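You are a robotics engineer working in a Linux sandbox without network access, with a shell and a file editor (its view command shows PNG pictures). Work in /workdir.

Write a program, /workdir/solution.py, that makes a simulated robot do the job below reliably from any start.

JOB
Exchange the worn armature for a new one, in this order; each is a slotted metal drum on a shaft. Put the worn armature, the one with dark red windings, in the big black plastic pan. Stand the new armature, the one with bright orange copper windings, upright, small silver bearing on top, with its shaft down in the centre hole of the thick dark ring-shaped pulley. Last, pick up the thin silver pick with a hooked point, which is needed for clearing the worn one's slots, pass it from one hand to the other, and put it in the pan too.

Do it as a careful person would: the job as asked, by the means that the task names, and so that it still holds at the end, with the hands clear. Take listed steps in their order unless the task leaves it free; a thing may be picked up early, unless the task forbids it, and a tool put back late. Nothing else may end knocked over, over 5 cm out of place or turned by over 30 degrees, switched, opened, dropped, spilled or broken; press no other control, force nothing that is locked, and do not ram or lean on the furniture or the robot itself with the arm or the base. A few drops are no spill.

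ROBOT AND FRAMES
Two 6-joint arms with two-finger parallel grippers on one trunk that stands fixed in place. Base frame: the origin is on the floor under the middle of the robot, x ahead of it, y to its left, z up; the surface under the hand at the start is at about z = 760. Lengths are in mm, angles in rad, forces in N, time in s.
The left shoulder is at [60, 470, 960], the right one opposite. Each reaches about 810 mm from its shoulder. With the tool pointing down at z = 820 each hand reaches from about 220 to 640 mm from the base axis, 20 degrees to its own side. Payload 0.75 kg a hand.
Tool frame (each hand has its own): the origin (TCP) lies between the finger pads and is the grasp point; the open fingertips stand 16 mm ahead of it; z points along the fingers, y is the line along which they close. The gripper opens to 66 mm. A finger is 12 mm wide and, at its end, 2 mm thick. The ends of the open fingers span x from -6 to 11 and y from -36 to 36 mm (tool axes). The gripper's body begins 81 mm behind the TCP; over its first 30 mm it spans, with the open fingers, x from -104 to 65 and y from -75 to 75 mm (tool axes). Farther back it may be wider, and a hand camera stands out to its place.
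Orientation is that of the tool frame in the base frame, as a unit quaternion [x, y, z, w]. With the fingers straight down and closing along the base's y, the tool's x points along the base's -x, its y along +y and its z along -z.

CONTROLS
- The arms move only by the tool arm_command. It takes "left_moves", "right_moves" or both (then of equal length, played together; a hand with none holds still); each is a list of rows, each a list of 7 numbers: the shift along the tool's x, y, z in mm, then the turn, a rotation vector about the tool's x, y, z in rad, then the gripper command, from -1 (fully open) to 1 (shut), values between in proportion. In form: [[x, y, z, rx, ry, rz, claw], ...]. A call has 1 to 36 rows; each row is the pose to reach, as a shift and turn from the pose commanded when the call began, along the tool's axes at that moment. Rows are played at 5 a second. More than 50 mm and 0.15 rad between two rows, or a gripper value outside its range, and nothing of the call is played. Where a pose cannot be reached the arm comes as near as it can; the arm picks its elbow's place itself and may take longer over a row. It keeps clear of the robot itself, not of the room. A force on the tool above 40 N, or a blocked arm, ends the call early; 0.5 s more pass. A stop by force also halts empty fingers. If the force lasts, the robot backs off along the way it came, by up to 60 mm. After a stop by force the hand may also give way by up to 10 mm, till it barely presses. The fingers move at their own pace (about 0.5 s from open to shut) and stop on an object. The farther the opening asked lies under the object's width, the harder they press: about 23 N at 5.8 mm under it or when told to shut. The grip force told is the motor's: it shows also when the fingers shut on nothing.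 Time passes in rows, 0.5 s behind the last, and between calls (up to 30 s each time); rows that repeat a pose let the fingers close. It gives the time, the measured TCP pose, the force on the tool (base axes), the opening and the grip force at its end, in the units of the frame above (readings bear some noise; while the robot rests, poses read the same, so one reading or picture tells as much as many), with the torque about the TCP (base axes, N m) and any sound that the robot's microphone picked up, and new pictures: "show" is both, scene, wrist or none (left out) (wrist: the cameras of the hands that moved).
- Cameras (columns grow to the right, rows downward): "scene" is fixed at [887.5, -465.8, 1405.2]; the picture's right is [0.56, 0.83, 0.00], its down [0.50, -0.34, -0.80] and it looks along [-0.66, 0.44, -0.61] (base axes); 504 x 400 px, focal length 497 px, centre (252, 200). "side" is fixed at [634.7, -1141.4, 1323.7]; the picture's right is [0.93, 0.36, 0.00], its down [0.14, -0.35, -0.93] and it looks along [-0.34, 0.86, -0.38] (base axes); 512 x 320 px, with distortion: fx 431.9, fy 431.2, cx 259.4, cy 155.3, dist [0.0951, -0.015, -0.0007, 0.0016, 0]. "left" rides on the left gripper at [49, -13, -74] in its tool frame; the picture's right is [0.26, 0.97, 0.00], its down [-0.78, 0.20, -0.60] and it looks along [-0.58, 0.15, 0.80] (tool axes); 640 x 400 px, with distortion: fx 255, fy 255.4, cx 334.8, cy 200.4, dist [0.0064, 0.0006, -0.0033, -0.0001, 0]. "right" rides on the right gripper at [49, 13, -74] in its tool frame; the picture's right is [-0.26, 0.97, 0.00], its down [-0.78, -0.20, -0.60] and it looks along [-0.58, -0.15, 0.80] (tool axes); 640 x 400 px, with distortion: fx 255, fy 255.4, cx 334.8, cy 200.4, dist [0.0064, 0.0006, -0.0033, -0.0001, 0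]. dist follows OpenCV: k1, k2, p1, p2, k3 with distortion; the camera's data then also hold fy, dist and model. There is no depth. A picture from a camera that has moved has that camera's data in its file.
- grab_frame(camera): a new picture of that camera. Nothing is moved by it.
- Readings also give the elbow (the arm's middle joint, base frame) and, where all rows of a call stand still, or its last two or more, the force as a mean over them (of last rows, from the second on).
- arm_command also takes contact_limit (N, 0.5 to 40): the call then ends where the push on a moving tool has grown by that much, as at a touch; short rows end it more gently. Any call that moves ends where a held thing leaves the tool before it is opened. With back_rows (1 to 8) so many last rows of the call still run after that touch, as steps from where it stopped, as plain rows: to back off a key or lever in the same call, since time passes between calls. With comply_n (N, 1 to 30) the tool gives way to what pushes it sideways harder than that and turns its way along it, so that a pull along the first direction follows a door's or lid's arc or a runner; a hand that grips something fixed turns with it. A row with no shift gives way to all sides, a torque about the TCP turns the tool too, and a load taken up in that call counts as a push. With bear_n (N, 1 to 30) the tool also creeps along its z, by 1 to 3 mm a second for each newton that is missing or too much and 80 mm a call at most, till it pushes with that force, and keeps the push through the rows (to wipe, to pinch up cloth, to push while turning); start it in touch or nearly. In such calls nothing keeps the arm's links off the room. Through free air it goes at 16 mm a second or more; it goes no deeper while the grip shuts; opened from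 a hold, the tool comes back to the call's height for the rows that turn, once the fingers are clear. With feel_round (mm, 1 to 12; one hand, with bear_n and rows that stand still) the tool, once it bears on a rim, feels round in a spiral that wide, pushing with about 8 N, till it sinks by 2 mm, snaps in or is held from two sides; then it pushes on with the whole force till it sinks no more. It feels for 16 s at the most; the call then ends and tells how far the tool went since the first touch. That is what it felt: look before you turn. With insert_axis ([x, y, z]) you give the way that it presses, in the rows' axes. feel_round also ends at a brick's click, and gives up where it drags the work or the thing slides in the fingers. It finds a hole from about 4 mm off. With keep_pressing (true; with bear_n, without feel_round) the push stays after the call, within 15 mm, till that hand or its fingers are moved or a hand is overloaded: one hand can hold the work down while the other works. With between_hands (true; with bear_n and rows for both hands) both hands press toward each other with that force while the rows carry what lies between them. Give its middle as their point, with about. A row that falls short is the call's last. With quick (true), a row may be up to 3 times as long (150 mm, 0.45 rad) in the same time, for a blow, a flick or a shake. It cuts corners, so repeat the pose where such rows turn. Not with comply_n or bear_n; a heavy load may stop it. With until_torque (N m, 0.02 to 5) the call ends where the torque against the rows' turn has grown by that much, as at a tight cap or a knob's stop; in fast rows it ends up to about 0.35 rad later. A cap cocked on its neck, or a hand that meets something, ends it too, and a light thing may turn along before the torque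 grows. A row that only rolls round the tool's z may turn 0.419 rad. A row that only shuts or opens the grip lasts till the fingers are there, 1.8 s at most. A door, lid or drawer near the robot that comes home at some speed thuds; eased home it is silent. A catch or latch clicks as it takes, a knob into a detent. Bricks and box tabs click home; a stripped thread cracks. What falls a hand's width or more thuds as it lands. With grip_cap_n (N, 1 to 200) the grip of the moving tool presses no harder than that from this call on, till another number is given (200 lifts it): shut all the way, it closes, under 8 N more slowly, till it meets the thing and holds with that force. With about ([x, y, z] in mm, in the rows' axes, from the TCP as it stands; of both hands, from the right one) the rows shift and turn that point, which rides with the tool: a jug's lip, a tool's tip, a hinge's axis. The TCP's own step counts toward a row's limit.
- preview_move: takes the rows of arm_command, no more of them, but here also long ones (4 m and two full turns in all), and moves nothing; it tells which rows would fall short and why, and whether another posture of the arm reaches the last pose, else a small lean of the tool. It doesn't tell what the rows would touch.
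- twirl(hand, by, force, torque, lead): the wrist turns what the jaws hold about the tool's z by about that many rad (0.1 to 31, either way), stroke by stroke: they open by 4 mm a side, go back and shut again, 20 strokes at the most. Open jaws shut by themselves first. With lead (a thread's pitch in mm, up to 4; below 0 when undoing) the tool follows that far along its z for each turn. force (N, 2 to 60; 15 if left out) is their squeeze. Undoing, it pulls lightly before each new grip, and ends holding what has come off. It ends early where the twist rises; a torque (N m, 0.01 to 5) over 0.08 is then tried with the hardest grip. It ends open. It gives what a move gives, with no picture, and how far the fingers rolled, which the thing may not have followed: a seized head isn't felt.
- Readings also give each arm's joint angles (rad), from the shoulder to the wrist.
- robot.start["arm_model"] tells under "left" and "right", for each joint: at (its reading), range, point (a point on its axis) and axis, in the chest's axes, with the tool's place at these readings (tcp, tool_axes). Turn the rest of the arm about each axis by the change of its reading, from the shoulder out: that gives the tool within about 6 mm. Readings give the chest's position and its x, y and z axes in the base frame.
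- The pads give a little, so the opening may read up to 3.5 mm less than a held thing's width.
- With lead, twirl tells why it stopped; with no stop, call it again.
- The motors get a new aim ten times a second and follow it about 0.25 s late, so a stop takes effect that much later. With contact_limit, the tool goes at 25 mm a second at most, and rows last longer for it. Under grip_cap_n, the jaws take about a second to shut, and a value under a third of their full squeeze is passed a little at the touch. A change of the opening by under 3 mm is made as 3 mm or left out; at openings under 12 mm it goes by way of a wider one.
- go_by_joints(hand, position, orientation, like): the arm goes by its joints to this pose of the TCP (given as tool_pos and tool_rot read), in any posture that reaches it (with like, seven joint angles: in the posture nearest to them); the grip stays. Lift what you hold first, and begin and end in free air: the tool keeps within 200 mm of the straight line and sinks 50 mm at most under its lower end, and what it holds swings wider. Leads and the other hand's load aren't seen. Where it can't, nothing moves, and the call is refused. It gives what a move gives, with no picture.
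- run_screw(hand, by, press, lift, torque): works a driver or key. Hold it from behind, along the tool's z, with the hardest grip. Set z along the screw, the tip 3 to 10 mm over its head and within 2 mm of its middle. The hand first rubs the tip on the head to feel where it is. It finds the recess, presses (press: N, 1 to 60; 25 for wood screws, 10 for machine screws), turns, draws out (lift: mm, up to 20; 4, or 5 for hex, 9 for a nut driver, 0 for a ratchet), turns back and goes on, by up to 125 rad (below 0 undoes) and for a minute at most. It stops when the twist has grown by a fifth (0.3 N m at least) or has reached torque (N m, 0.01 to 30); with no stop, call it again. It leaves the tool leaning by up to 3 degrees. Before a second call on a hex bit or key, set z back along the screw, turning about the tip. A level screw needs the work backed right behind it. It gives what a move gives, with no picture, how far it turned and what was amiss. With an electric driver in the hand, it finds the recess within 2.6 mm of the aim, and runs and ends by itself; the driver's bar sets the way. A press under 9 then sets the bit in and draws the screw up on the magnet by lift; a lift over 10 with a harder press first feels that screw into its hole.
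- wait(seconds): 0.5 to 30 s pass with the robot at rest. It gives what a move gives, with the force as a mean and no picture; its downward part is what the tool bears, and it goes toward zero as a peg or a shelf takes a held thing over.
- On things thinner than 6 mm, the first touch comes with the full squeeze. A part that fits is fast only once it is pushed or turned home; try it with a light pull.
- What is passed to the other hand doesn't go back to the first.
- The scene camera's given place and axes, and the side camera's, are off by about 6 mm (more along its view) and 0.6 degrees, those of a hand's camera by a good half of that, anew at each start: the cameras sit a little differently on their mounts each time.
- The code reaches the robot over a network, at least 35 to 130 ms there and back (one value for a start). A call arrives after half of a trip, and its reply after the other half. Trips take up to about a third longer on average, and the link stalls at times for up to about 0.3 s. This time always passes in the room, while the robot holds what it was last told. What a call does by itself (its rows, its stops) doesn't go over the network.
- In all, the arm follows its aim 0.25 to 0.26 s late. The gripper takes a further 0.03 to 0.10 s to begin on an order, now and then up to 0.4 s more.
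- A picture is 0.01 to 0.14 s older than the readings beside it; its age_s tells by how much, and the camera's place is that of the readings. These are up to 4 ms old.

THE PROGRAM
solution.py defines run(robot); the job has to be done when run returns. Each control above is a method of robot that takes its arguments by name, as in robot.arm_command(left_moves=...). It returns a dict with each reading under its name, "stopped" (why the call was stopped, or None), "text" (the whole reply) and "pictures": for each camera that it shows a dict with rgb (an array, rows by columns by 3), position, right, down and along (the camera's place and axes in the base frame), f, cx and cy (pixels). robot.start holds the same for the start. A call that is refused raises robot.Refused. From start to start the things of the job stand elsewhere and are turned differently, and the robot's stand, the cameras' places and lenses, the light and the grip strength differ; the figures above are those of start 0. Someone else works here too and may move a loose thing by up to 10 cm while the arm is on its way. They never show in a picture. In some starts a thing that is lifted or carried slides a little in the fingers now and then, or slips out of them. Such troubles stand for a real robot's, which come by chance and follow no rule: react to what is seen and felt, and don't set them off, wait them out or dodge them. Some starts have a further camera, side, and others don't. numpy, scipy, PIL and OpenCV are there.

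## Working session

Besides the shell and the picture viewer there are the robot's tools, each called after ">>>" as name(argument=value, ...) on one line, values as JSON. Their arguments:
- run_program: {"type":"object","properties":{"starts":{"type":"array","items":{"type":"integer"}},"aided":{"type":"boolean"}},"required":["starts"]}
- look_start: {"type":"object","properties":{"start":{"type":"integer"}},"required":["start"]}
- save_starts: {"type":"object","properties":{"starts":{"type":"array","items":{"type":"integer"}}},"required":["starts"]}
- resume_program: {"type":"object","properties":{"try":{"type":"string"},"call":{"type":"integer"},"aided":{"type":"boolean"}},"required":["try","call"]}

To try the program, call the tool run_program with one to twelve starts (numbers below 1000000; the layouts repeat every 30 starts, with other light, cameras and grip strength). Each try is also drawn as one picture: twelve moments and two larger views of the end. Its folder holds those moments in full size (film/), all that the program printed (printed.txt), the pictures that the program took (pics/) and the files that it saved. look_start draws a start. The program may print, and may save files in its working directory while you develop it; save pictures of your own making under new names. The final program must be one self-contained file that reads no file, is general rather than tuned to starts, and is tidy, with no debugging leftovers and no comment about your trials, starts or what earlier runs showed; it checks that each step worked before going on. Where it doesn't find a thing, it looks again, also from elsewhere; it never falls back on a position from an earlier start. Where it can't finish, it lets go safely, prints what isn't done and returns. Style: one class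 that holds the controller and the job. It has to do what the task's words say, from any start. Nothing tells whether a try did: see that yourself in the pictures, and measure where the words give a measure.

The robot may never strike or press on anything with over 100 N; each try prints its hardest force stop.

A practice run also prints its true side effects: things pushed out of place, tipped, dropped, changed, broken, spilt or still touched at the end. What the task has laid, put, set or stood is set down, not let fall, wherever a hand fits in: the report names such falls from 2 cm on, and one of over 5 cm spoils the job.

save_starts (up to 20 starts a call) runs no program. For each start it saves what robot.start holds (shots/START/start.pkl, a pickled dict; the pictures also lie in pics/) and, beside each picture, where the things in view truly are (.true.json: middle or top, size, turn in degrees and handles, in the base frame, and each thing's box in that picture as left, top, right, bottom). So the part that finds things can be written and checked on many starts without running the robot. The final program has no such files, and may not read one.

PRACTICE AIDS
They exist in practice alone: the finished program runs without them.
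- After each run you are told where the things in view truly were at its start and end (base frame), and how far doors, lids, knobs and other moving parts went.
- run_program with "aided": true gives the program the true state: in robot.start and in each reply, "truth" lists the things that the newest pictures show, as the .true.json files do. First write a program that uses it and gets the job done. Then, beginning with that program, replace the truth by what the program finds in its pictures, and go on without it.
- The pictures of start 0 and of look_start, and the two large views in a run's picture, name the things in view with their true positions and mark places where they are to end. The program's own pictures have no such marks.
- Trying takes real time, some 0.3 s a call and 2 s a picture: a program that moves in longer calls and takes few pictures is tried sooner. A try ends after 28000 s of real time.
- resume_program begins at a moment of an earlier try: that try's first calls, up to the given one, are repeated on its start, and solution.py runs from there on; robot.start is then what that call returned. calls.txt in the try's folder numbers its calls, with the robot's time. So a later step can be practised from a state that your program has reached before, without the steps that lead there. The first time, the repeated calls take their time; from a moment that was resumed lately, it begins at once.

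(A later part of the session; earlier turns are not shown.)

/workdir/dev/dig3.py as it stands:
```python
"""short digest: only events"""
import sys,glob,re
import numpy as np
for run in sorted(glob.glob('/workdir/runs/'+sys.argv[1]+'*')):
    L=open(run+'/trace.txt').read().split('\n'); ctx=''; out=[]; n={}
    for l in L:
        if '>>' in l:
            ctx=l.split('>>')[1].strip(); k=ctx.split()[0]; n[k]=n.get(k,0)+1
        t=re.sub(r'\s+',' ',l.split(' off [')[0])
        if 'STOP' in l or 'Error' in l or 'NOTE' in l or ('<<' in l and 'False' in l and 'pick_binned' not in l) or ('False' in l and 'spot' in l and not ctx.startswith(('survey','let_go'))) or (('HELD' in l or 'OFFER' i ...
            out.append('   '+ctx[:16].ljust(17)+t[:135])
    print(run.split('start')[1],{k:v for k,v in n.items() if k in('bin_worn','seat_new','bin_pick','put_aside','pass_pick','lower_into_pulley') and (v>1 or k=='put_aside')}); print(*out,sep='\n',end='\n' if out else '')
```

>>> run_program(starts=[422,425,428,440,395], aided=true)

```text
start 422: the program ran to its end; ended at 429 s after 214 calls; force stops 0; side effects: none; picture: runs/049_start422/film.png
truly, at the start (base frame, mm): armature middle [438.0, -172.0, 815.0], turned 28.0 degrees; drain pan middle [374.0, -364.0, 789.0], turned -12.0 degrees; new armature middle [337.0, 91.0, 815.0], turned 83.0 degrees; pulley bore top [470.0, -50.0, 763.0], turned -90.0 degrees; hook pick middle [331.0, -94.0, 764.0], turned -139.0 degrees; new armature bearing middle [337.0, 91.0, 859.0], turned to 0.0 degrees (shut 0.0, open 360.0); armature bearing middle [438.0, -172.0, 859.0], turned to -0.0 degrees (shut 0.0, open 360.0); scorched slot wedge middle [404.0, -178.0, 829.0], turned 28.0 degrees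; scorched slot wedge middle [423.0, -203.0, 829.0], turned 28.0 degrees; pulley middle [470.0, -50.0, 778.0], turned -90.0 degrees; pulley bearing middle [470.0, -50.0, 781.0], turned to -0.0 degrees (shut 0.0, open 360.0); slot wedge middle [422.0, -142.0, 814.0], turned 28.0 degrees; slot wedge middle [432.0, -138.0, 814.0], turned 28.0 degrees; slot wedge middle [413.0, -148.0, 814.0], turned 28.0 degrees; slot wedge middle [407.0, -157.0, 814.0], turned 28.0 degrees; compressor shaft middle [626.0, 104.0, 878.0], turned to -0.0 degrees (shut 0.0, open 360.0)
truly, at the end (base frame, mm): armature middle [342.0, -363.0, 801.0], turned -17.0 degrees; drain pan middle [375.0, -364.0, 789.0], turned -12.0 degrees; new armature middle [473.0, -47.0, 818.0], turned -110.0 degrees; pulley bore top [470.0, -50.0, 763.0], turned -90.0 degrees; hook pick middle [435.0, -381.0, 771.0], turned 89.0 degrees; slot wedge middle [353.0, -388.0, 823.0], turned -17.0 degrees; slot wedge middle [358.0, -379.0, 827.0], turned -17.0 degrees; slot wedge middle [346.0, -394.0, 817.0], turned -17.0 degrees; slot wedge middle [362.0, -369.0, 828.0], turned -17.0 degrees; armature bearing middle [308.0, -353.0, 828.0], turned to -0.0 degrees (shut 0.0, open 360.0); scorched slot wedge middle [309.0, -374.0, 787.0], turned -17.0 degrees; slot wedge middle [358.0, -334.0, 809.0], turned -17.0 degrees
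truly, parts that move: new armature bearing turns from 0 (shut) to 360 (open) degrees: 0 at the start, 0 to 0.8 on the way, 0.8 at the end; armature bearing turns from 0 (shut) to 360 (open) degrees: -0 at the start, -0 to -0 on the way, -0 at the end; pulley bearing turns from 0 (shut) to 360 (open) degrees: -0 at the start, -0 to -0 on the way, 0 at the end; compressor shaft turns from 0 (shut) to 360 (open) degrees: -0 at the start, -0 to -0 on the way, -0 at the end; long nose pliers handle turns from 0 (shut) to 32 (open) degrees: 0 at the start, 0 to 0 on the way, 0 at the end; puller tip slides from -50 (shut) to 20 (open) mm: -0 at the start, -0 to -0 on the way, -0 at the end
The new armature is no longer where it was.
Done.

start 425: the program ran to its end; ended at 319 s after 169 calls; force stops 0; side effects: none; picture: runs/049_start425/film.png
truly, at the start (base frame, mm): armature middle [428.0, -242.0, 815.0], turned -179.0 degrees; drain pan middle [339.0, -415.0, 789.0], turned -153.0 degrees; new armature middle [414.0, 25.0, 815.0], turned -8.0 degrees; pulley bore top [420.0, -100.0, 763.0], turned -90.0 degrees; hook pick middle [291.0, -86.0, 764.0], turned 153.0 degrees; new armature bearing middle [414.0, 25.0, 859.0], turned to 0.0 degrees (shut 0.0, open 360.0); pulley middle [420.0, -100.0, 778.0], turned -90.0 degrees; pulley bearing middle [420.0, -100.0, 781.0], turned to -0.0 degrees (shut 0.0, open 360.0); slot wedge middle [407.0, -214.0, 814.0], turned -179.0 degrees; armature bearing middle [428.0, -242.0, 859.0], turned to -0.0 degrees (shut 0.0, open 360.0); slot wedge middle [400.0, -222.0, 814.0], turned -179.0 degrees; slot wedge middle [395.0, -232.0, 814.0], turned -179.0 degrees; compressor shaft middle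 [576.0, 54.0, 878.0], turned to -0.0 degrees (shut 0.0, open 360.0); socket wrench middle [534.0, -50.0, 768.0], turned 4.0 degrees; compressor middle [580.0, 61.0, 820.0], turned -90.0 degrees; cold chisel middle [629.0, -16.0, 770.0], turned 1.0 degrees
truly, at the end (base frame, mm): armature middle [311.0, -429.0, 801.0], turned -160.0 degrees; drain pan middle [344.0, -412.0, 789.0], turned -154.0 degrees; new armature middle [424.0, -97.0, 818.0], turned -161.0 degrees; pulley bore top [420.0, -100.0, 763.0], turned -90.0 degrees; hook pick middle [381.0, -392.0, 772.0], turned 104.0 degrees; scorched slot wedge middle [310.0, -418.0, 837.0], turned -160.0 degrees; scorched slot wedge middle [333.0, -438.0, 829.0], turned -160.0 degrees; slot wedge middle [326.0, -413.0, 828.0], turned -160.0 degrees; armature bearing middle [292.0, -460.0, 828.0], turned to -0.0 degrees (shut 0.0, open 360.0); slot wedge middle [307.0, -405.0, 825.0], turned -160.0 degrees; slot wedge middle [297.0, -403.0, 820.0], turned -160.0 degrees; new armature bearing middle [424.0, -97.0, 862.0], turned to -0.1 degrees (shut 0.0, open 360.0); screwdriver middle [670.0, -351.0, 778.0], turned 17.0 degrees; pulley middle [420.0, -100.0, 778.0], turned -90.0 degrees; pulley bearing middle [420.0, -100.0, 781.0], turned to 0.0 degrees (shut 0.0, open 360.0); extension bar middle [614.0, -206.0, 770.0], turned -164.0 degrees
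truly, parts that move: new armature bearing turns from 0 (shut) to 360 (open) degrees: 0 at the start, -0.1 to 0 on the way, -0.1 at the end; pulley bearing turns from 0 (shut) to 360 (open) degrees: -0 at the start, -0 to -0 on the way, 0 at the end; armature bearing turns from 0 (shut) to 360 (open) degrees: -0 at the start, -0 to -0 on the way, -0 at the end; compressor shaft turns from 0 (shut) to 360 (open) degrees: -0 at the start, -0 to -0 on the way, -0 at the end; puller tip slides from -50 (shut) to 20 (open) mm: -0 at the start, -0 to -0 on the way, -0 at the end; long nose pliers handle turns from 0 (shut) to 32 (open) degrees: 0 at the start, 0 to 0 on the way, 0 at the end
Done.

start 428: the program ran to its end; ended at 345 s after 174 calls; force stops 0; side effects: none; picture: runs/049_start428/film.png
truly, at the start (base frame, mm): armature middle [510.0, -165.0, 815.0], turned 4.0 degrees; drain pan middle [469.0, -396.0, 789.0], turned 91.0 degrees; new armature middle [393.0, 147.0, 815.0], turned 131.0 degrees; pulley bore top [470.0, -50.0, 763.0], turned -90.0 degrees; hook pick middle [327.0, -40.0, 764.0], turned -19.0 degrees; new armature bearing middle [393.0, 147.0, 859.0], turned to -0.0 degrees (shut 0.0, open 360.0); armature bearing middle [510.0, -165.0, 859.0], turned to -0.0 degrees (shut 0.0, open 360.0); pulley middle [470.0, -50.0, 778.0], turned -90.0 degrees; pulley bearing middle [470.0, -50.0, 781.0], turned to -0.0 degrees (shut 0.0, open 360.0); compressor shaft middle [626.0, 104.0, 878.0], turned to -0.0 degrees (shut 0.0, open 360.0); socket wrench middle [584.0, 0.0, 768.0], turned 4.0 degrees; screwdriver middle [720.0, -301.0, 778.0], turned 17.0 degrees; extension bar middle [664.0, -156.0, 770.0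], turned -164.0 degrees; compressor middle [630.0, 111.0, 820.0], turned -90.0 degrees
truly, at the end (base frame, mm): armature middle [438.0, -365.0, 801.0], turned 13.0 degrees; drain pan middle [469.0, -396.0, 789.0], turned 91.0 degrees; new armature middle [475.0, -45.0, 818.0], turned 20.0 degrees; pulley bore top [470.0, -50.0, 763.0], turned -90.0 degrees; hook pick middle [436.0, -420.0, 768.0], turned -78.0 degrees; scorched slot wedge middle [412.0, -372.0, 827.0], turned 13.0 degrees; slot wedge middle [423.0, -387.0, 824.0], turned 13.0 degrees; slot wedge middle [433.0, -388.0, 827.0], turned 13.0 degrees; scorched slot wedge middle [402.0, -355.0, 802.0], turned 13.0 degrees; armature bearing middle [432.0, -330.0, 828.0], turned to -0.3 degrees (shut 0.0, open 360.0); screwdriver middle [720.0, -301.0, 778.0], turned 17.0 degrees
truly, parts that move: new armature bearing turns from 0 (shut) to 360 (open) degrees: -0 at the start, -0.2 to -0 on the way, -0.2 at the end; armature bearing turns from 0 (shut) to 360 (open) degrees: -0 at the start, -0.3 to -0 on the way, -0.3 at the end; pulley bearing turns from 0 (shut) to 360 (open) degrees: -0 at the start, -0 to -0 on the way, 0 at the end; compressor shaft turns from 0 (shut) to 360 (open) degrees: -0 at the start, -0 to -0 on the way, -0 at the end; long nose pliers handle turns from 0 (shut) to 32 (open) degrees: 0 at the start, 0 to 0 on the way, 0 at the end; puller tip slides from -50 (shut) to 20 (open) mm: -0 at the start, -0 to -0 on the way, -0 at the end
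Done.

start 440: the program ran to its end; ended at 499 s after 268 calls; force stops 0; side effects: none; picture: runs/049_start440/film.png
truly, at the start (base frame, mm): armature middle [437.0, -227.0, 815.0], turned -2.0 degrees; drain pan middle [342.0, -442.0, 789.0], turned 111.0 degrees; new armature middle [415.0, 152.0, 815.0], turned -37.0 degrees; pulley bore top [420.0, -100.0, 763.0], turned -90.0 degrees; hook pick middle [262.0, -28.0, 764.0], turned 162.0 degrees; new armature bearing middle [415.0, 152.0, 859.0], turned to -0.0 degrees (shut 0.0, open 360.0); compressor shaft middle [576.0, 54.0, 878.0], turned to -0.0 degrees (shut 0.0, open 360.0); armature bearing middle [437.0, -227.0, 859.0], turned to -0.0 degrees (shut 0.0, open 360.0); pulley middle [420.0, -100.0, 778.0], turned -90.0 degrees; pulley bearing middle [420.0, -100.0, 781.0], turned to -0.0 degrees (shut 0.0, open 360.0); scorched slot wedge middle [408.0, -246.0, 829.0], turned -2.0 degrees; scorched slot wedge middle [405.0, -215.0, 829.0], turned -2.0 degrees; slot wedge middle [427.0, -194.0, 814.0], turned -2.0 degrees; slot wedge middle [418.0, -198.0, 814.0], turned -2.0 degrees; slot wedge middle [438.0, -193.0, 814.0], turned -2.0 degrees; socket wrench middle [534.0, -50.0, 768.0], turned 4.0 degrees
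truly, at the end (base frame, mm): armature middle [332.0, -423.0, 801.0], turned 34.0 degrees; drain pan middle [343.0, -446.0, 789.0], turned 111.0 degrees; new armature middle [422.0, -100.0, 818.0], turned -144.0 degrees; pulley bore top [420.0, -100.0, 763.0], turned -90.0 degrees; hook pick middle [366.0, -504.0, 768.0], turned -166.0 degrees; scorched slot wedge middle [335.0, -434.0, 836.0], turned 34.0 degrees; scorched slot wedge middle [308.0, -420.0, 829.0], turned 34.0 degrees; slot wedge middle [322.0, -442.0, 828.0], turned 34.0 degrees; armature bearing middle [342.0, -389.0, 827.0], turned to -0.0 degrees (shut 0.0, open 360.0); slot wedge middle [312.0, -438.0, 825.0], turned 34.0 degrees; new armature bearing middle [422.0, -100.0, 862.0], turned to -53.4 degrees (shut 0.0, open 360.0); screwdriver middle [670.0, -351.0, 778.0], turned 17.0 degrees; pulley middle [420.0, -100.0, 778.0], turned -90.0 degrees; pulley bearing middle [420.0, -100.0, 781.0], turned to 0.0 degrees (shut 0.0, open 360.0); extension bar middle [614.0, -206.0, 770.0], turned -164.0 degrees; long nose pliers handle middle [682.0, -378.0, 770.0], turned to 0.0 degrees (shut 0.0, open 32.0)
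truly, parts that move: new armature bearing turns from 0 (shut) to 360 (open) degrees: -0 at the start, -53.4 to 0.3 on the way, -53.4 at the end; compressor shaft turns from 0 (shut) to 360 (open) degrees: -0 at the start, -0 to -0 on the way, -0 at the end; armature bearing turns from 0 (shut) to 360 (open) degrees: -0 at the start, -0 to -0 on the way, -0 at the end; pulley bearing turns from 0 (shut) to 360 (open) degrees: -0 at the start, -0 to -0 on the way, 0 at the end; long nose pliers handle turns from 0 (shut) to 32 (open) degrees: 0 at the start, 0 to 0 on the way, 0 at the end
The worn armature slipped out of the fingers.
The new armature slipped out of the fingers.
The new armature slipped out of the fingers.
The new armature slipped out of the fingers.
Done.

start 395: the program ran to its end; ended at 362 s after 178 calls; force stops 0; side effects: none; picture: runs/049_start395/film.png
truly, at the start (base frame, mm): armature middle [428.0, -242.0, 815.0], turned -179.0 degrees; drain pan middle [339.0, -415.0, 789.0], turned -153.0 degrees; new armature middle [414.0, 25.0, 815.0], turned -8.0 degrees; pulley bore top [420.0, -100.0, 763.0], turned -90.0 degrees; hook pick middle [291.0, -86.0, 764.0], turned 153.0 degrees; new armature bearing middle [414.0, 25.0, 859.0], turned to 0.0 degrees (shut 0.0, open 360.0); armature bearing middle [428.0, -242.0, 859.0], turned to -0.0 degrees (shut 0.0, open 360.0); slot wedge middle [400.0, -222.0, 814.0], turned -179.0 degrees; slot wedge middle [407.0, -214.0, 814.0], turned -179.0 degrees; pulley middle [420.0, -100.0, 778.0], turned -90.0 degrees; pulley bearing middle [420.0, -100.0, 781.0], turned to -0.0 degrees (shut 0.0, open 360.0); compressor shaft middle [576.0, 54.0, 878.0], turned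 to -0.0 degrees (shut 0.0, open 360.0); socket wrench middle [534.0, -50.0, 768.0], turned 4.0 degrees; compressor middle [580.0, 61.0, 820.0], turned -90.0 degrees; screwdriver middle [670.0, -351.0, 778.0], turned 17.0 degrees; extension bar middle [614.0, -206.0, 770.0], turned -164.0 degrees
truly, at the end (base frame, mm): armature middle [308.0, -432.0, 801.0], turned -165.0 degrees; drain pan middle [342.0, -414.0, 789.0], turned -153.0 degrees; new armature middle [426.0, -95.0, 818.0], turned -23.0 degrees; pulley bore top [420.0, -100.0, 763.0], turned -90.0 degrees; hook pick middle [379.0, -387.0, 772.0], turned -90.0 degrees; scorched slot wedge middle [311.0, -423.0, 837.0], turned -165.0 degrees; slot wedge middle [306.0, -408.0, 826.0], turned -165.0 degrees; slot wedge middle [326.0, -418.0, 827.0], turned -165.0 degrees; scorched slot wedge middle [333.0, -443.0, 826.0], turned -165.0 degrees; armature bearing middle [292.0, -464.0, 828.0], turned to 0.5 degrees (shut 0.0, open 360.0); slot wedge middle [297.0, -407.0, 822.0], turned -165.0 degrees; slot wedge middle [288.0, -408.0, 816.0], turned -165.0 degrees; new armature bearing middle [426.0, -95.0, 862.0], turned to -0.0 degrees (shut 0.0, open 360.0); screwdriver middle [670.0, -351.0, 778.0], turned 17.0 degrees; pulley middle [420.0, -100.0, 778.0], turned -90.0 degrees; pulley bearing middle [420.0, -100.0, 781.0], turned to 0.0 degrees (shut 0.0, open 360.0)
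truly, parts that move: new armature bearing turns from 0 (shut) to 360 (open) degrees: 0 at the start, 0 to 0 on the way, -0 at the end; armature bearing turns from 0 (shut) to 360 (open) degrees: -0 at the start, -0 to 0.5 on the way, 0.5 at the end; pulley bearing turns from 0 (shut) to 360 (open) degrees: -0 at the start, -0 to -0 on the way, 0 at the end; compressor shaft turns from 0 (shut) to 360 (open) degrees: -0 at the start, -0 to -0 on the way, -0 at the end; long nose pliers handle turns from 0 (shut) to 32 (open) degrees: 0 at the start, 0 to 0 on the way, 0 at the end; puller tip slides from -50 (shut) to 20 (open) mm: -0 at the start, -0 to -0 on the way, -0 at the end
Done.
```

```bash
cd /workdir/dev && python dig3.py 049; grep -n ">>\|slip\|HELD\|NOTE" ../runs/049_start440/trace.txt | cut -c1-170 | sed -n 1,90p
```

```text
395 {'seat_new': 2, 'lower_into_pulley': 2, 'put_aside': 1}
   carry left       [77 t148] NOTE event 4.47 673.78
   lower_into_pulle [84 t159] << lower_into_pulley False
422 {'seat_new': 3, 'lower_into_pulley': 2, 'put_aside': 1, 'bin_pick': 2}
   take_armature le [55 t101] spot#22 l new False [342.7 94.4 815. ] tilt 0 az 0 (-) true [298 37 797] tilt 53 yaw 92.0
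   take_armature le [56 t102] << take_armature False
   carry left       [79 t157] NOTE event 5.75 649.60
   lower_into_pulle [85 t169] << lower_into_pulley False
   let_go left      [163 t316] << take_pick False
425 {'seat_new': 2, 'lower_into_pulley': 2, 'put_aside': 1}
   carry left       [63 t112] NOTE event 5.29 673.15
   lower_into_pulle [72 t124] << lower_into_pulley False
428 {'seat_new': 2, 'lower_into_pulley': 2, 'put_aside': 1}
   carry left       [65 t118] NOTE event 0.27 661.37
   lower_into_pulle [71 t130] << lower_into_pulley False
   carry right      [154 t297] NOTE shifted pan s0.41 (-) (s0.60 w0.94) (s0.42 w0.68) true [ 469 -396 789] tilt 0 yaw 91.0
440 {'bin_worn': 2, 'seat_new': 6, 'put_aside': 2, 'lower_into_pulley': 2}
   take_armature ri [26 t44] STOP arm_command stopped in row 5 (right hand): the held thing left the tool; the commanded pose is now the measured 
   take_armature ri [26 t46] << take_armature False
   carry left       [75 t125] STOP arm_command stopped in row 19 (left hand): the held thing left the tool; the commanded pose is now the measured 
   carry left       [75 t130] << carry False
   take_armature le [90 t149] STOP arm_command stopped in row 11 (left hand): the held thing left the tool; the commanded pose is now the measured 
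   take_armature le [91 t153] << take_armature False
   carry left       [147 t263] NOTE event 2.93 669.45
   lower_into_pulle [154 t273] << lower_into_pulley False
   take_armature le [181 t319] STOP arm_command stopped in row 12 (left hand): the held thing left the tool; the commanded pose is now the measured 
   take_armature le [182 t324] << take_armature False
1:[0 t0] >> overview worn new pulley pan
4:[6 t14] >> survey right worn
11:[10 t23] >> locate right pulley
14:[12 t26] >> overview pick
15:[13 t26] >> worn_binned
16:[13 t26] >> locate right pan
19:[15 t32] >> locate right worn
23:[17 t36] >> bin_worn
24:[17 t36] >> take_armature right worn
36:[26 t46] >> worn_binned
37:[26 t46] >> locate right pan
40:[28 t51] >> locate right worn
44:[30 t55] >> bin_worn
45:[30 t55] >> take_armature right worn
56:[41 t66] HELD#16 True neck [ 2.  -0.2 13.5] pitch 4 roll -0.2 c [ 450.  -227.8  838.1] tilt 1 s0.50>0.50 true [ 439 -227  837] tilt 0 yaw 0.0
58:[41 t66] >> bring_over right pan
59:[41 t66] >> carry right
63:[44 t73] HELD#17 True neck [ 2.1  0.1 13.3] pitch 4 roll 0.1 c [ 336.9 -446.3  903.7] tilt 15 s0.57>0.57 true [ 327 -444  903] tilt 16 yaw 42.0
64:[44 t73] >> carry right
67:[45 t74] >> lay_armature right
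68:[45 t74] >> touch_down right
72:[48 t82] >> let_go right
75:[51 t86] >> worn_binned
76:[51 t86] >> locate right pan
79:[53 t91] >> locate right worn
83:[55 t93] >> survey left new
90:[59 t104] >> locate left pulley
93:[61 t106] >> new_seated
94:[61 t106] >> locate left new
98:[63 t109] >> seat_new
99:[63 t109] >> take_armature left new
110:[74 t125] HELD#29 True neck [ 4.1  0.3 14. ] pitch 48 roll -0.2 c [419.9 154.8 836.2] tilt 2 s0.50>0.50 true [413 151 836] tilt 0 yaw -36.0
112:[74 t125] >> rehang left
114:[74 t125] >> bring_over left pulley
115:[74 t125] >> carry left
119:[75 t130] >> new_seated
120:[75 t130] >> locate left new
124:[77 t133] >> seat_new
127:[79 t136] >> take_armature left new
142:[91 t153] >> new_seated
143:[91 t153] >> locate left new
147:[93 t156] >> seat_new
150:[95 t159] >> take_armature left new
166:[111 t180] HELD#40 True neck [-0.7  1.7 10.2] pitch -15 roll 1.1 c [525.9 110.3 852.5] tilt 148 s0.12>0.37 true [502 103 852] tilt 168 yaw -159.0
168:[111 t180] >> put_aside left
169:[111 t180] >> carry left
172:[112 t188] >> lay_armature left
173:[112 t188] >> touch_down left
178:[116 t197] >> let_go left
181:[119 t202] >> new_seated
182:[119 t202] >> locate left new
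186:[121 t204] >> seat_new
189:[123 t207] >> take_armature left new
203:[137 t227] HELD#46 True neck [ 4.2  0.1 12. ] pitch -8 roll 0.1 c [268.3 166.  841.9] tilt 19 s0.18>0.62 true [263 163 843] tilt 19 yaw -17.0
205:[137 t227] >> rehang left
209:[142 t245] HELD#47 True neck [ 4.5  0.1 13.7] pitch 48 roll -0.0 c [273.4 155.2 838.2] tilt 20 s0.20>0.59 true [270 153 838] tilt 23 yaw -123.0
211:[142 t245] >> bring_over left pulley
212:[142 t245] >> carry left
216:[146 t257] HELD#48 True neck [ 7.8  0.2 17.2] pitch 46 roll 0.1 c [430.1 -93.9 876.5] tilt 1 s0.31>0.50 true [423 -97 878] tilt 3 yaw -75.0
217:[146 t257] >> carry left
220:[147 t263] NOTE event 2.93 669.45
221:[147 t263] >> lower_into_pulley left
224:[150 t265] HELD#49 True neck [ 7.8  0.2 17.3] pitch 47 roll 0.1 c [400.4 -89.4 868.5] tilt 1 s0.53>0.53 true [393 -92 869] tilt 3 yaw -75.0
230:[154 t273] >> put_aside left
231:[154 t273] >> carry left
234:[155 t278] >> lay_armature left
235:[155 t278] >> touch_down left
239:[158 t286] >> let_go left
242:[161 t290] >> new_seated
243:[161 t290] >> locate left new
247:[164 t299] >> seat_new
250:[166 t302] >> take_armature left new
269:[182 t324] >> new_seated
270:[182 t324] >> locate left new
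274:[184 t328] >> seat_new
277:[186 t330] >> survey right new
285:[191 t345] >> locate right pulley
288:[193 t348] >> locate right new
291:[195 t350] >> take_armature right new
303:[207 t366] HELD#66 True neck [ 3.9 -0.1 11. ] pitch 25 roll -0.1 c [ 291.8 -170.5  844.3] tilt 31 s0.23>0.45 true [ 286 -174  845] tilt 30 yaw -94.0
305:[207 t366] >> rehang right
307:[207 t366] >> bring_over right pulley
308:[207 t366] >> carry right
312:[210 t374] HELD#67 True neck [ 4.7 -0.  11.8] pitch 20 roll -0.1 c [428.2 -94.6 887. ] tilt 4 s0.49>0.49 true [422 -98 885] tilt 4 yaw -144.0
313:[210 t374] >> carry right
316:[211 t376] >> lower_into_pulley right
319:[214 t378] HELD#68 True neck [ 6.4 -0.1 15.8] pitch 21 roll -0.0 c [426.2 -98.9 864.7] tilt 3 s0.39>0.45 true [ 420 -102  862] tilt 3 yaw -144.0
323:[217 t386] >> touch_down right
327:[219 t389] >> let_go right
330:[222 t394] >> new_seated
```

View /workdir/runs/049_start440/film.png

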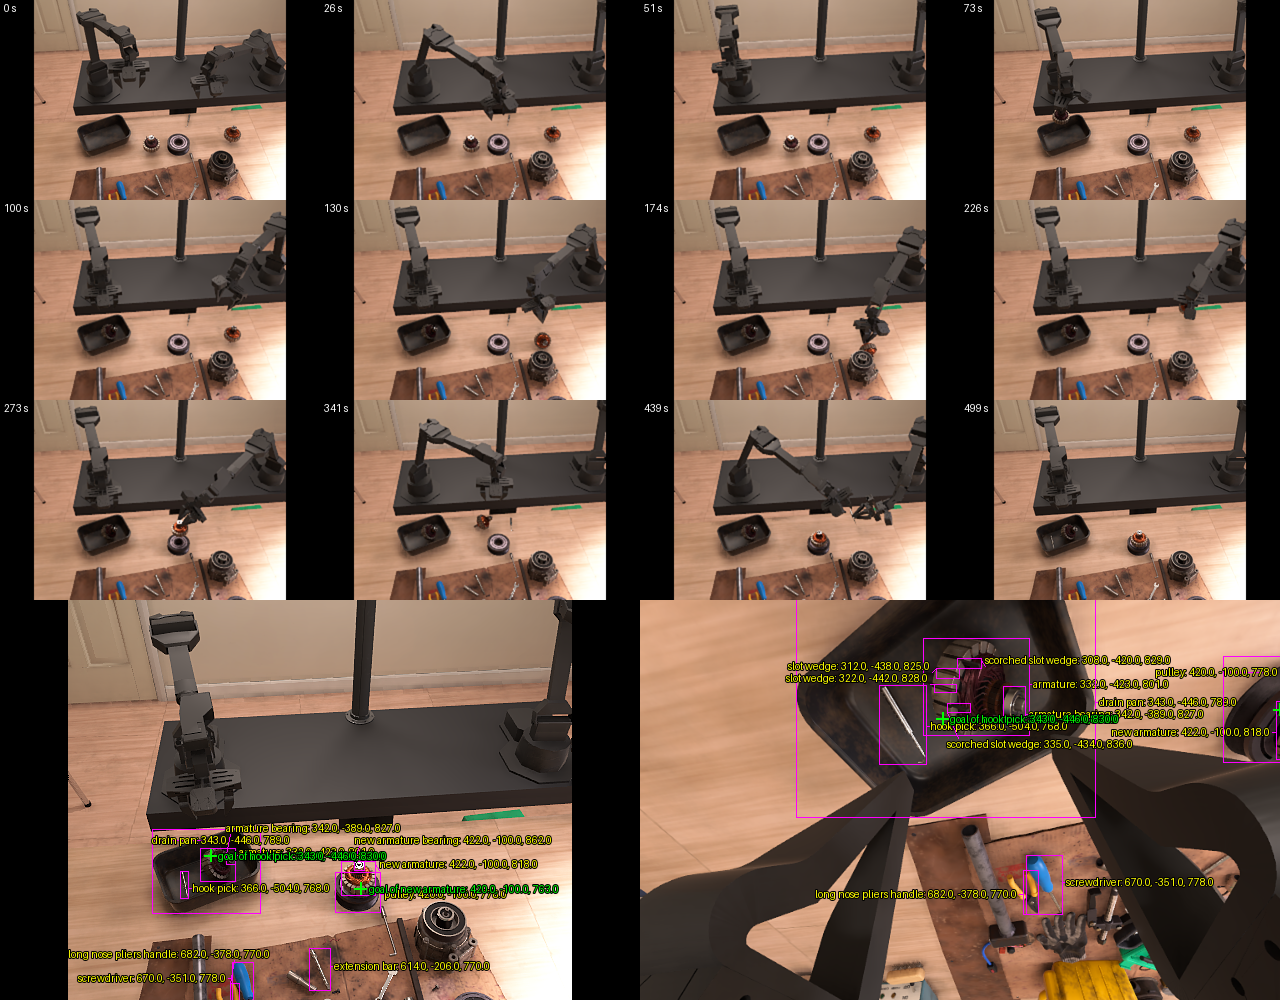

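```bash
cd /workdir/dev && grep -n "" ../runs/049_start422/trace.txt | sed -n '/new_seated/,+14p' | head -24 | cut -c1-200; ls ../runs/049_start422/film | head -20; grep -n "take_pick" -A14 ../runs/049_start422/trace.txt | head -24 | cut -c1-180
```

```text
73:[48 t91] >> new_seated
74:[48 t91] >> locate left new
75:[49 t94]  move l [332  99 986] err [-0.2 -0.5  4.4] 0.7 F [ 11 -19   2] gap 60.10 bend 1.12 
76:[50 t94] spot#20 l new True [340.2  95.1 815. ] tilt 0 az 0 (s0.61 w0.87) true [337  91 815] tilt 0 yaw 83.0 off [ 1.1 -0.2 -0.1 -0.2  1.3 -0.8]
77:[50 t94] << new_seated no
78:[50 t94] >> seat_new
79:[50 t94] >> take_armature left new
80:[51 t98]  move l [282 105 920] err [1.9 1.3 1.2] 0.4 F [-1 -4  6] gap 44.00 bend 1.82 
81:[52 t98] spot#21 l new True [342.7  94.4 815. ] tilt 0 az 0 (s0.58 w0.88) true [337  91 815] tilt 0 yaw 83.0 off [ 1.  -0.1  0.   0.   0.9 -0.5]
82:[53 t100]  move l [313  99 886] err [-0.6  0.8 -1.8] 0.6 F [-6 12  3] gap 44.00 bend 1.80 
83:[54 t101]  move l [313  99 886] err [ 0.8 -1.2 -0.6] 0.3 F [-1  2 -8] gap 44.00 bend 1.79 
84:[55 t101] spot#22 l new False [342.7  94.4 815. ] tilt 0 az 0 (-) true [298  37 797] tilt 53 yaw 92.0 off [ 1.  -0.1  0.   0.   0.9 -0.5]
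85:[56 t102]  move l [295 101 908] err [1.9 0.9 0.8] 0.4 F [  5 -14  -5] gap 44.00 bend 1.81 
86:[56 t102] << take_armature False
87:[56 t102] >> new_seated
91:[58 t107] << new_seated no
92:[58 t107] >> seat_new
93:[58 t107] >> take_armature left new
94:[59 t113]  move l [315  55 904] err [2.3 0.9 2.3] 0.5 F [ 3 -3  6] gap 44.00 bend 1.14 
95:[60 t113] spot#24 l new True [301.6  38.4 795.5] tilt 53 az 53 (s0.61 w0.95) true [298  37 797] tilt 53 yaw 92.0 off [ 1.  -0.1  0.   0.   0.9 -0.5]
96:[61 t115]  move l [314  55 860] err [-0.  -0.5 -1.5] 0.3 F [ 3 -2  5] gap 44.00 bend 1.21 
97:[62 t115] spot#25 l new True [301.6  38.8 796.6] tilt 53 az 53 (s0.53 w0.84) true [298  37 797] tilt 53 yaw 92.0 off [ 1.  -0.1  0.   0.   0.9 -0.5]
98:[63 t117]  move l [314  56 826] err [ 1.5 -0.8 -0.5] 0.3 F [ 3 -4  4] gap 44.00 bend 1.24 
99:[64 t117] spot#26 l new True [301.9  38.3 796.4] tilt 53 az 54 (-) true [298  37 797] tilt 53 yaw 92.0 off [ 1.  -0.1  0.   0.   0.9 -0.5]
00_0s.png
01_29s.png
02_40s.png
03_60s.png
04_91s.png
05_120s.png
06_153s.png
07_195s.png
08_259s.png
09_309s.png
10_369s.png
11_429s.png
225:[149 t293] >> take_pick left
226-[150 t300]  move l [323 -54 850] err [0.7 0.  1.8] 0.4 F [ 2 -4  5] gap 25.70 bend 1.10 
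227-[151 t300] spot#48 l pick True [ 320.6 -100.   763.5] tilt 0 az -139 (f0.78) true [331 -94 764] tilt 0 yaw -139.0 off [ 0.9 -0.1  0.   0.   0.9 -0.5]
228-[152 t302]  move l [330 -73 800] err [-0.   0.7 -4.1] 0.4 F [-10  19   3] gap 25.70 bend 1.00 
229-[153 t303]  move l [330 -73 800] err [ 1.3  0.7 -0.4] 0.6 F [ 0  0 -8] gap 25.70 bend 0.99 
230-[154 t303] spot#49 l pick True [ 321.9 -100.8  763.5] tilt 0 az -136 (f0.69) true [331 -94 764] tilt 0 yaw -139.0 off [ 0.9 -0.1  0.   0.   0.9 -0.5]
231-[154 t303] >> touch_down left
232-[155 t305]  move l [332 -83 785] err [ 2.2  1.8 -1.1] 0.5 F [-9 20  4] gap 25.70 bend 0.94 
233-[156 t306]  move l [332 -83 785] err [ 1.3 -0.7  2.5] 0.3 F [  7 -12  -6] gap 25.70 bend 0.93 
234-[157 t307]  move l [332 -83 785] err [ 0.4  1.1 -0.4] 0.3 F [ 1 -1  2] gap 25.70 bend 0.94 
235-[158 t309]  move l [332 -83 769] err [ 1.4 -2.1  9.8] 0.6 F [-8 20 13] gap 17.40 bend 0.93 
236-[160 t311]  grip l [9 0 0] F [-5 10  0] gap 0.00 19.40 
237-[160 t311] >> let_go left
238-[162 t314]  grip l [ 3 26 26] F [-4  8  0] gap 26.00 0.10 
239-[163 t316]  move l [332 -64 842] err [-1.1 -0.3 -0.1] 0.3 F [ 10 -21  -6] gap 26.00 bend 1.04 
240:[163 t316] << take_pick False
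241-[163 t316] >> bin_pick
242-[163 t316] >> locate left pick
243-[164 t322]  move l [271 -58 925] err [ 1.6 -0.1 -0.1] 0.4 F [ 1 -5  6] gap 60.10 bend 1.05 
244-[165 t322] spot#50 l pick True [ 335.  -120.4  763.5] tilt 0 az -136 (0.67) true [ 346 -110  764] tilt 0 yaw -140.0 off [ 0.9 -0.1  0.   0.   0.9 -0.5]
245:[165 t322] >> take_pick left
246-[166 t330]  move l [320 -79 846] err [ 0.5 -0.6  0.4] 0.1 F [ 1 -5  5] gap 26.00 bend 1.12 
247-[167 t330] spot#51 l pick True [ 332.8 -119.8  763.5] tilt 0 az -140 (f0.53) true [ 346 -110  764] tilt 0 yaw -140.0 off [ 0.9 -0.1  0.   0.   0.9 -0.5]
248-[168 t332]  move l [ 320 -107  799] err [ 0.8  0.9 -0.6] 0.2 F [-11  20   2] gap 26.00 bend 0.95 
```

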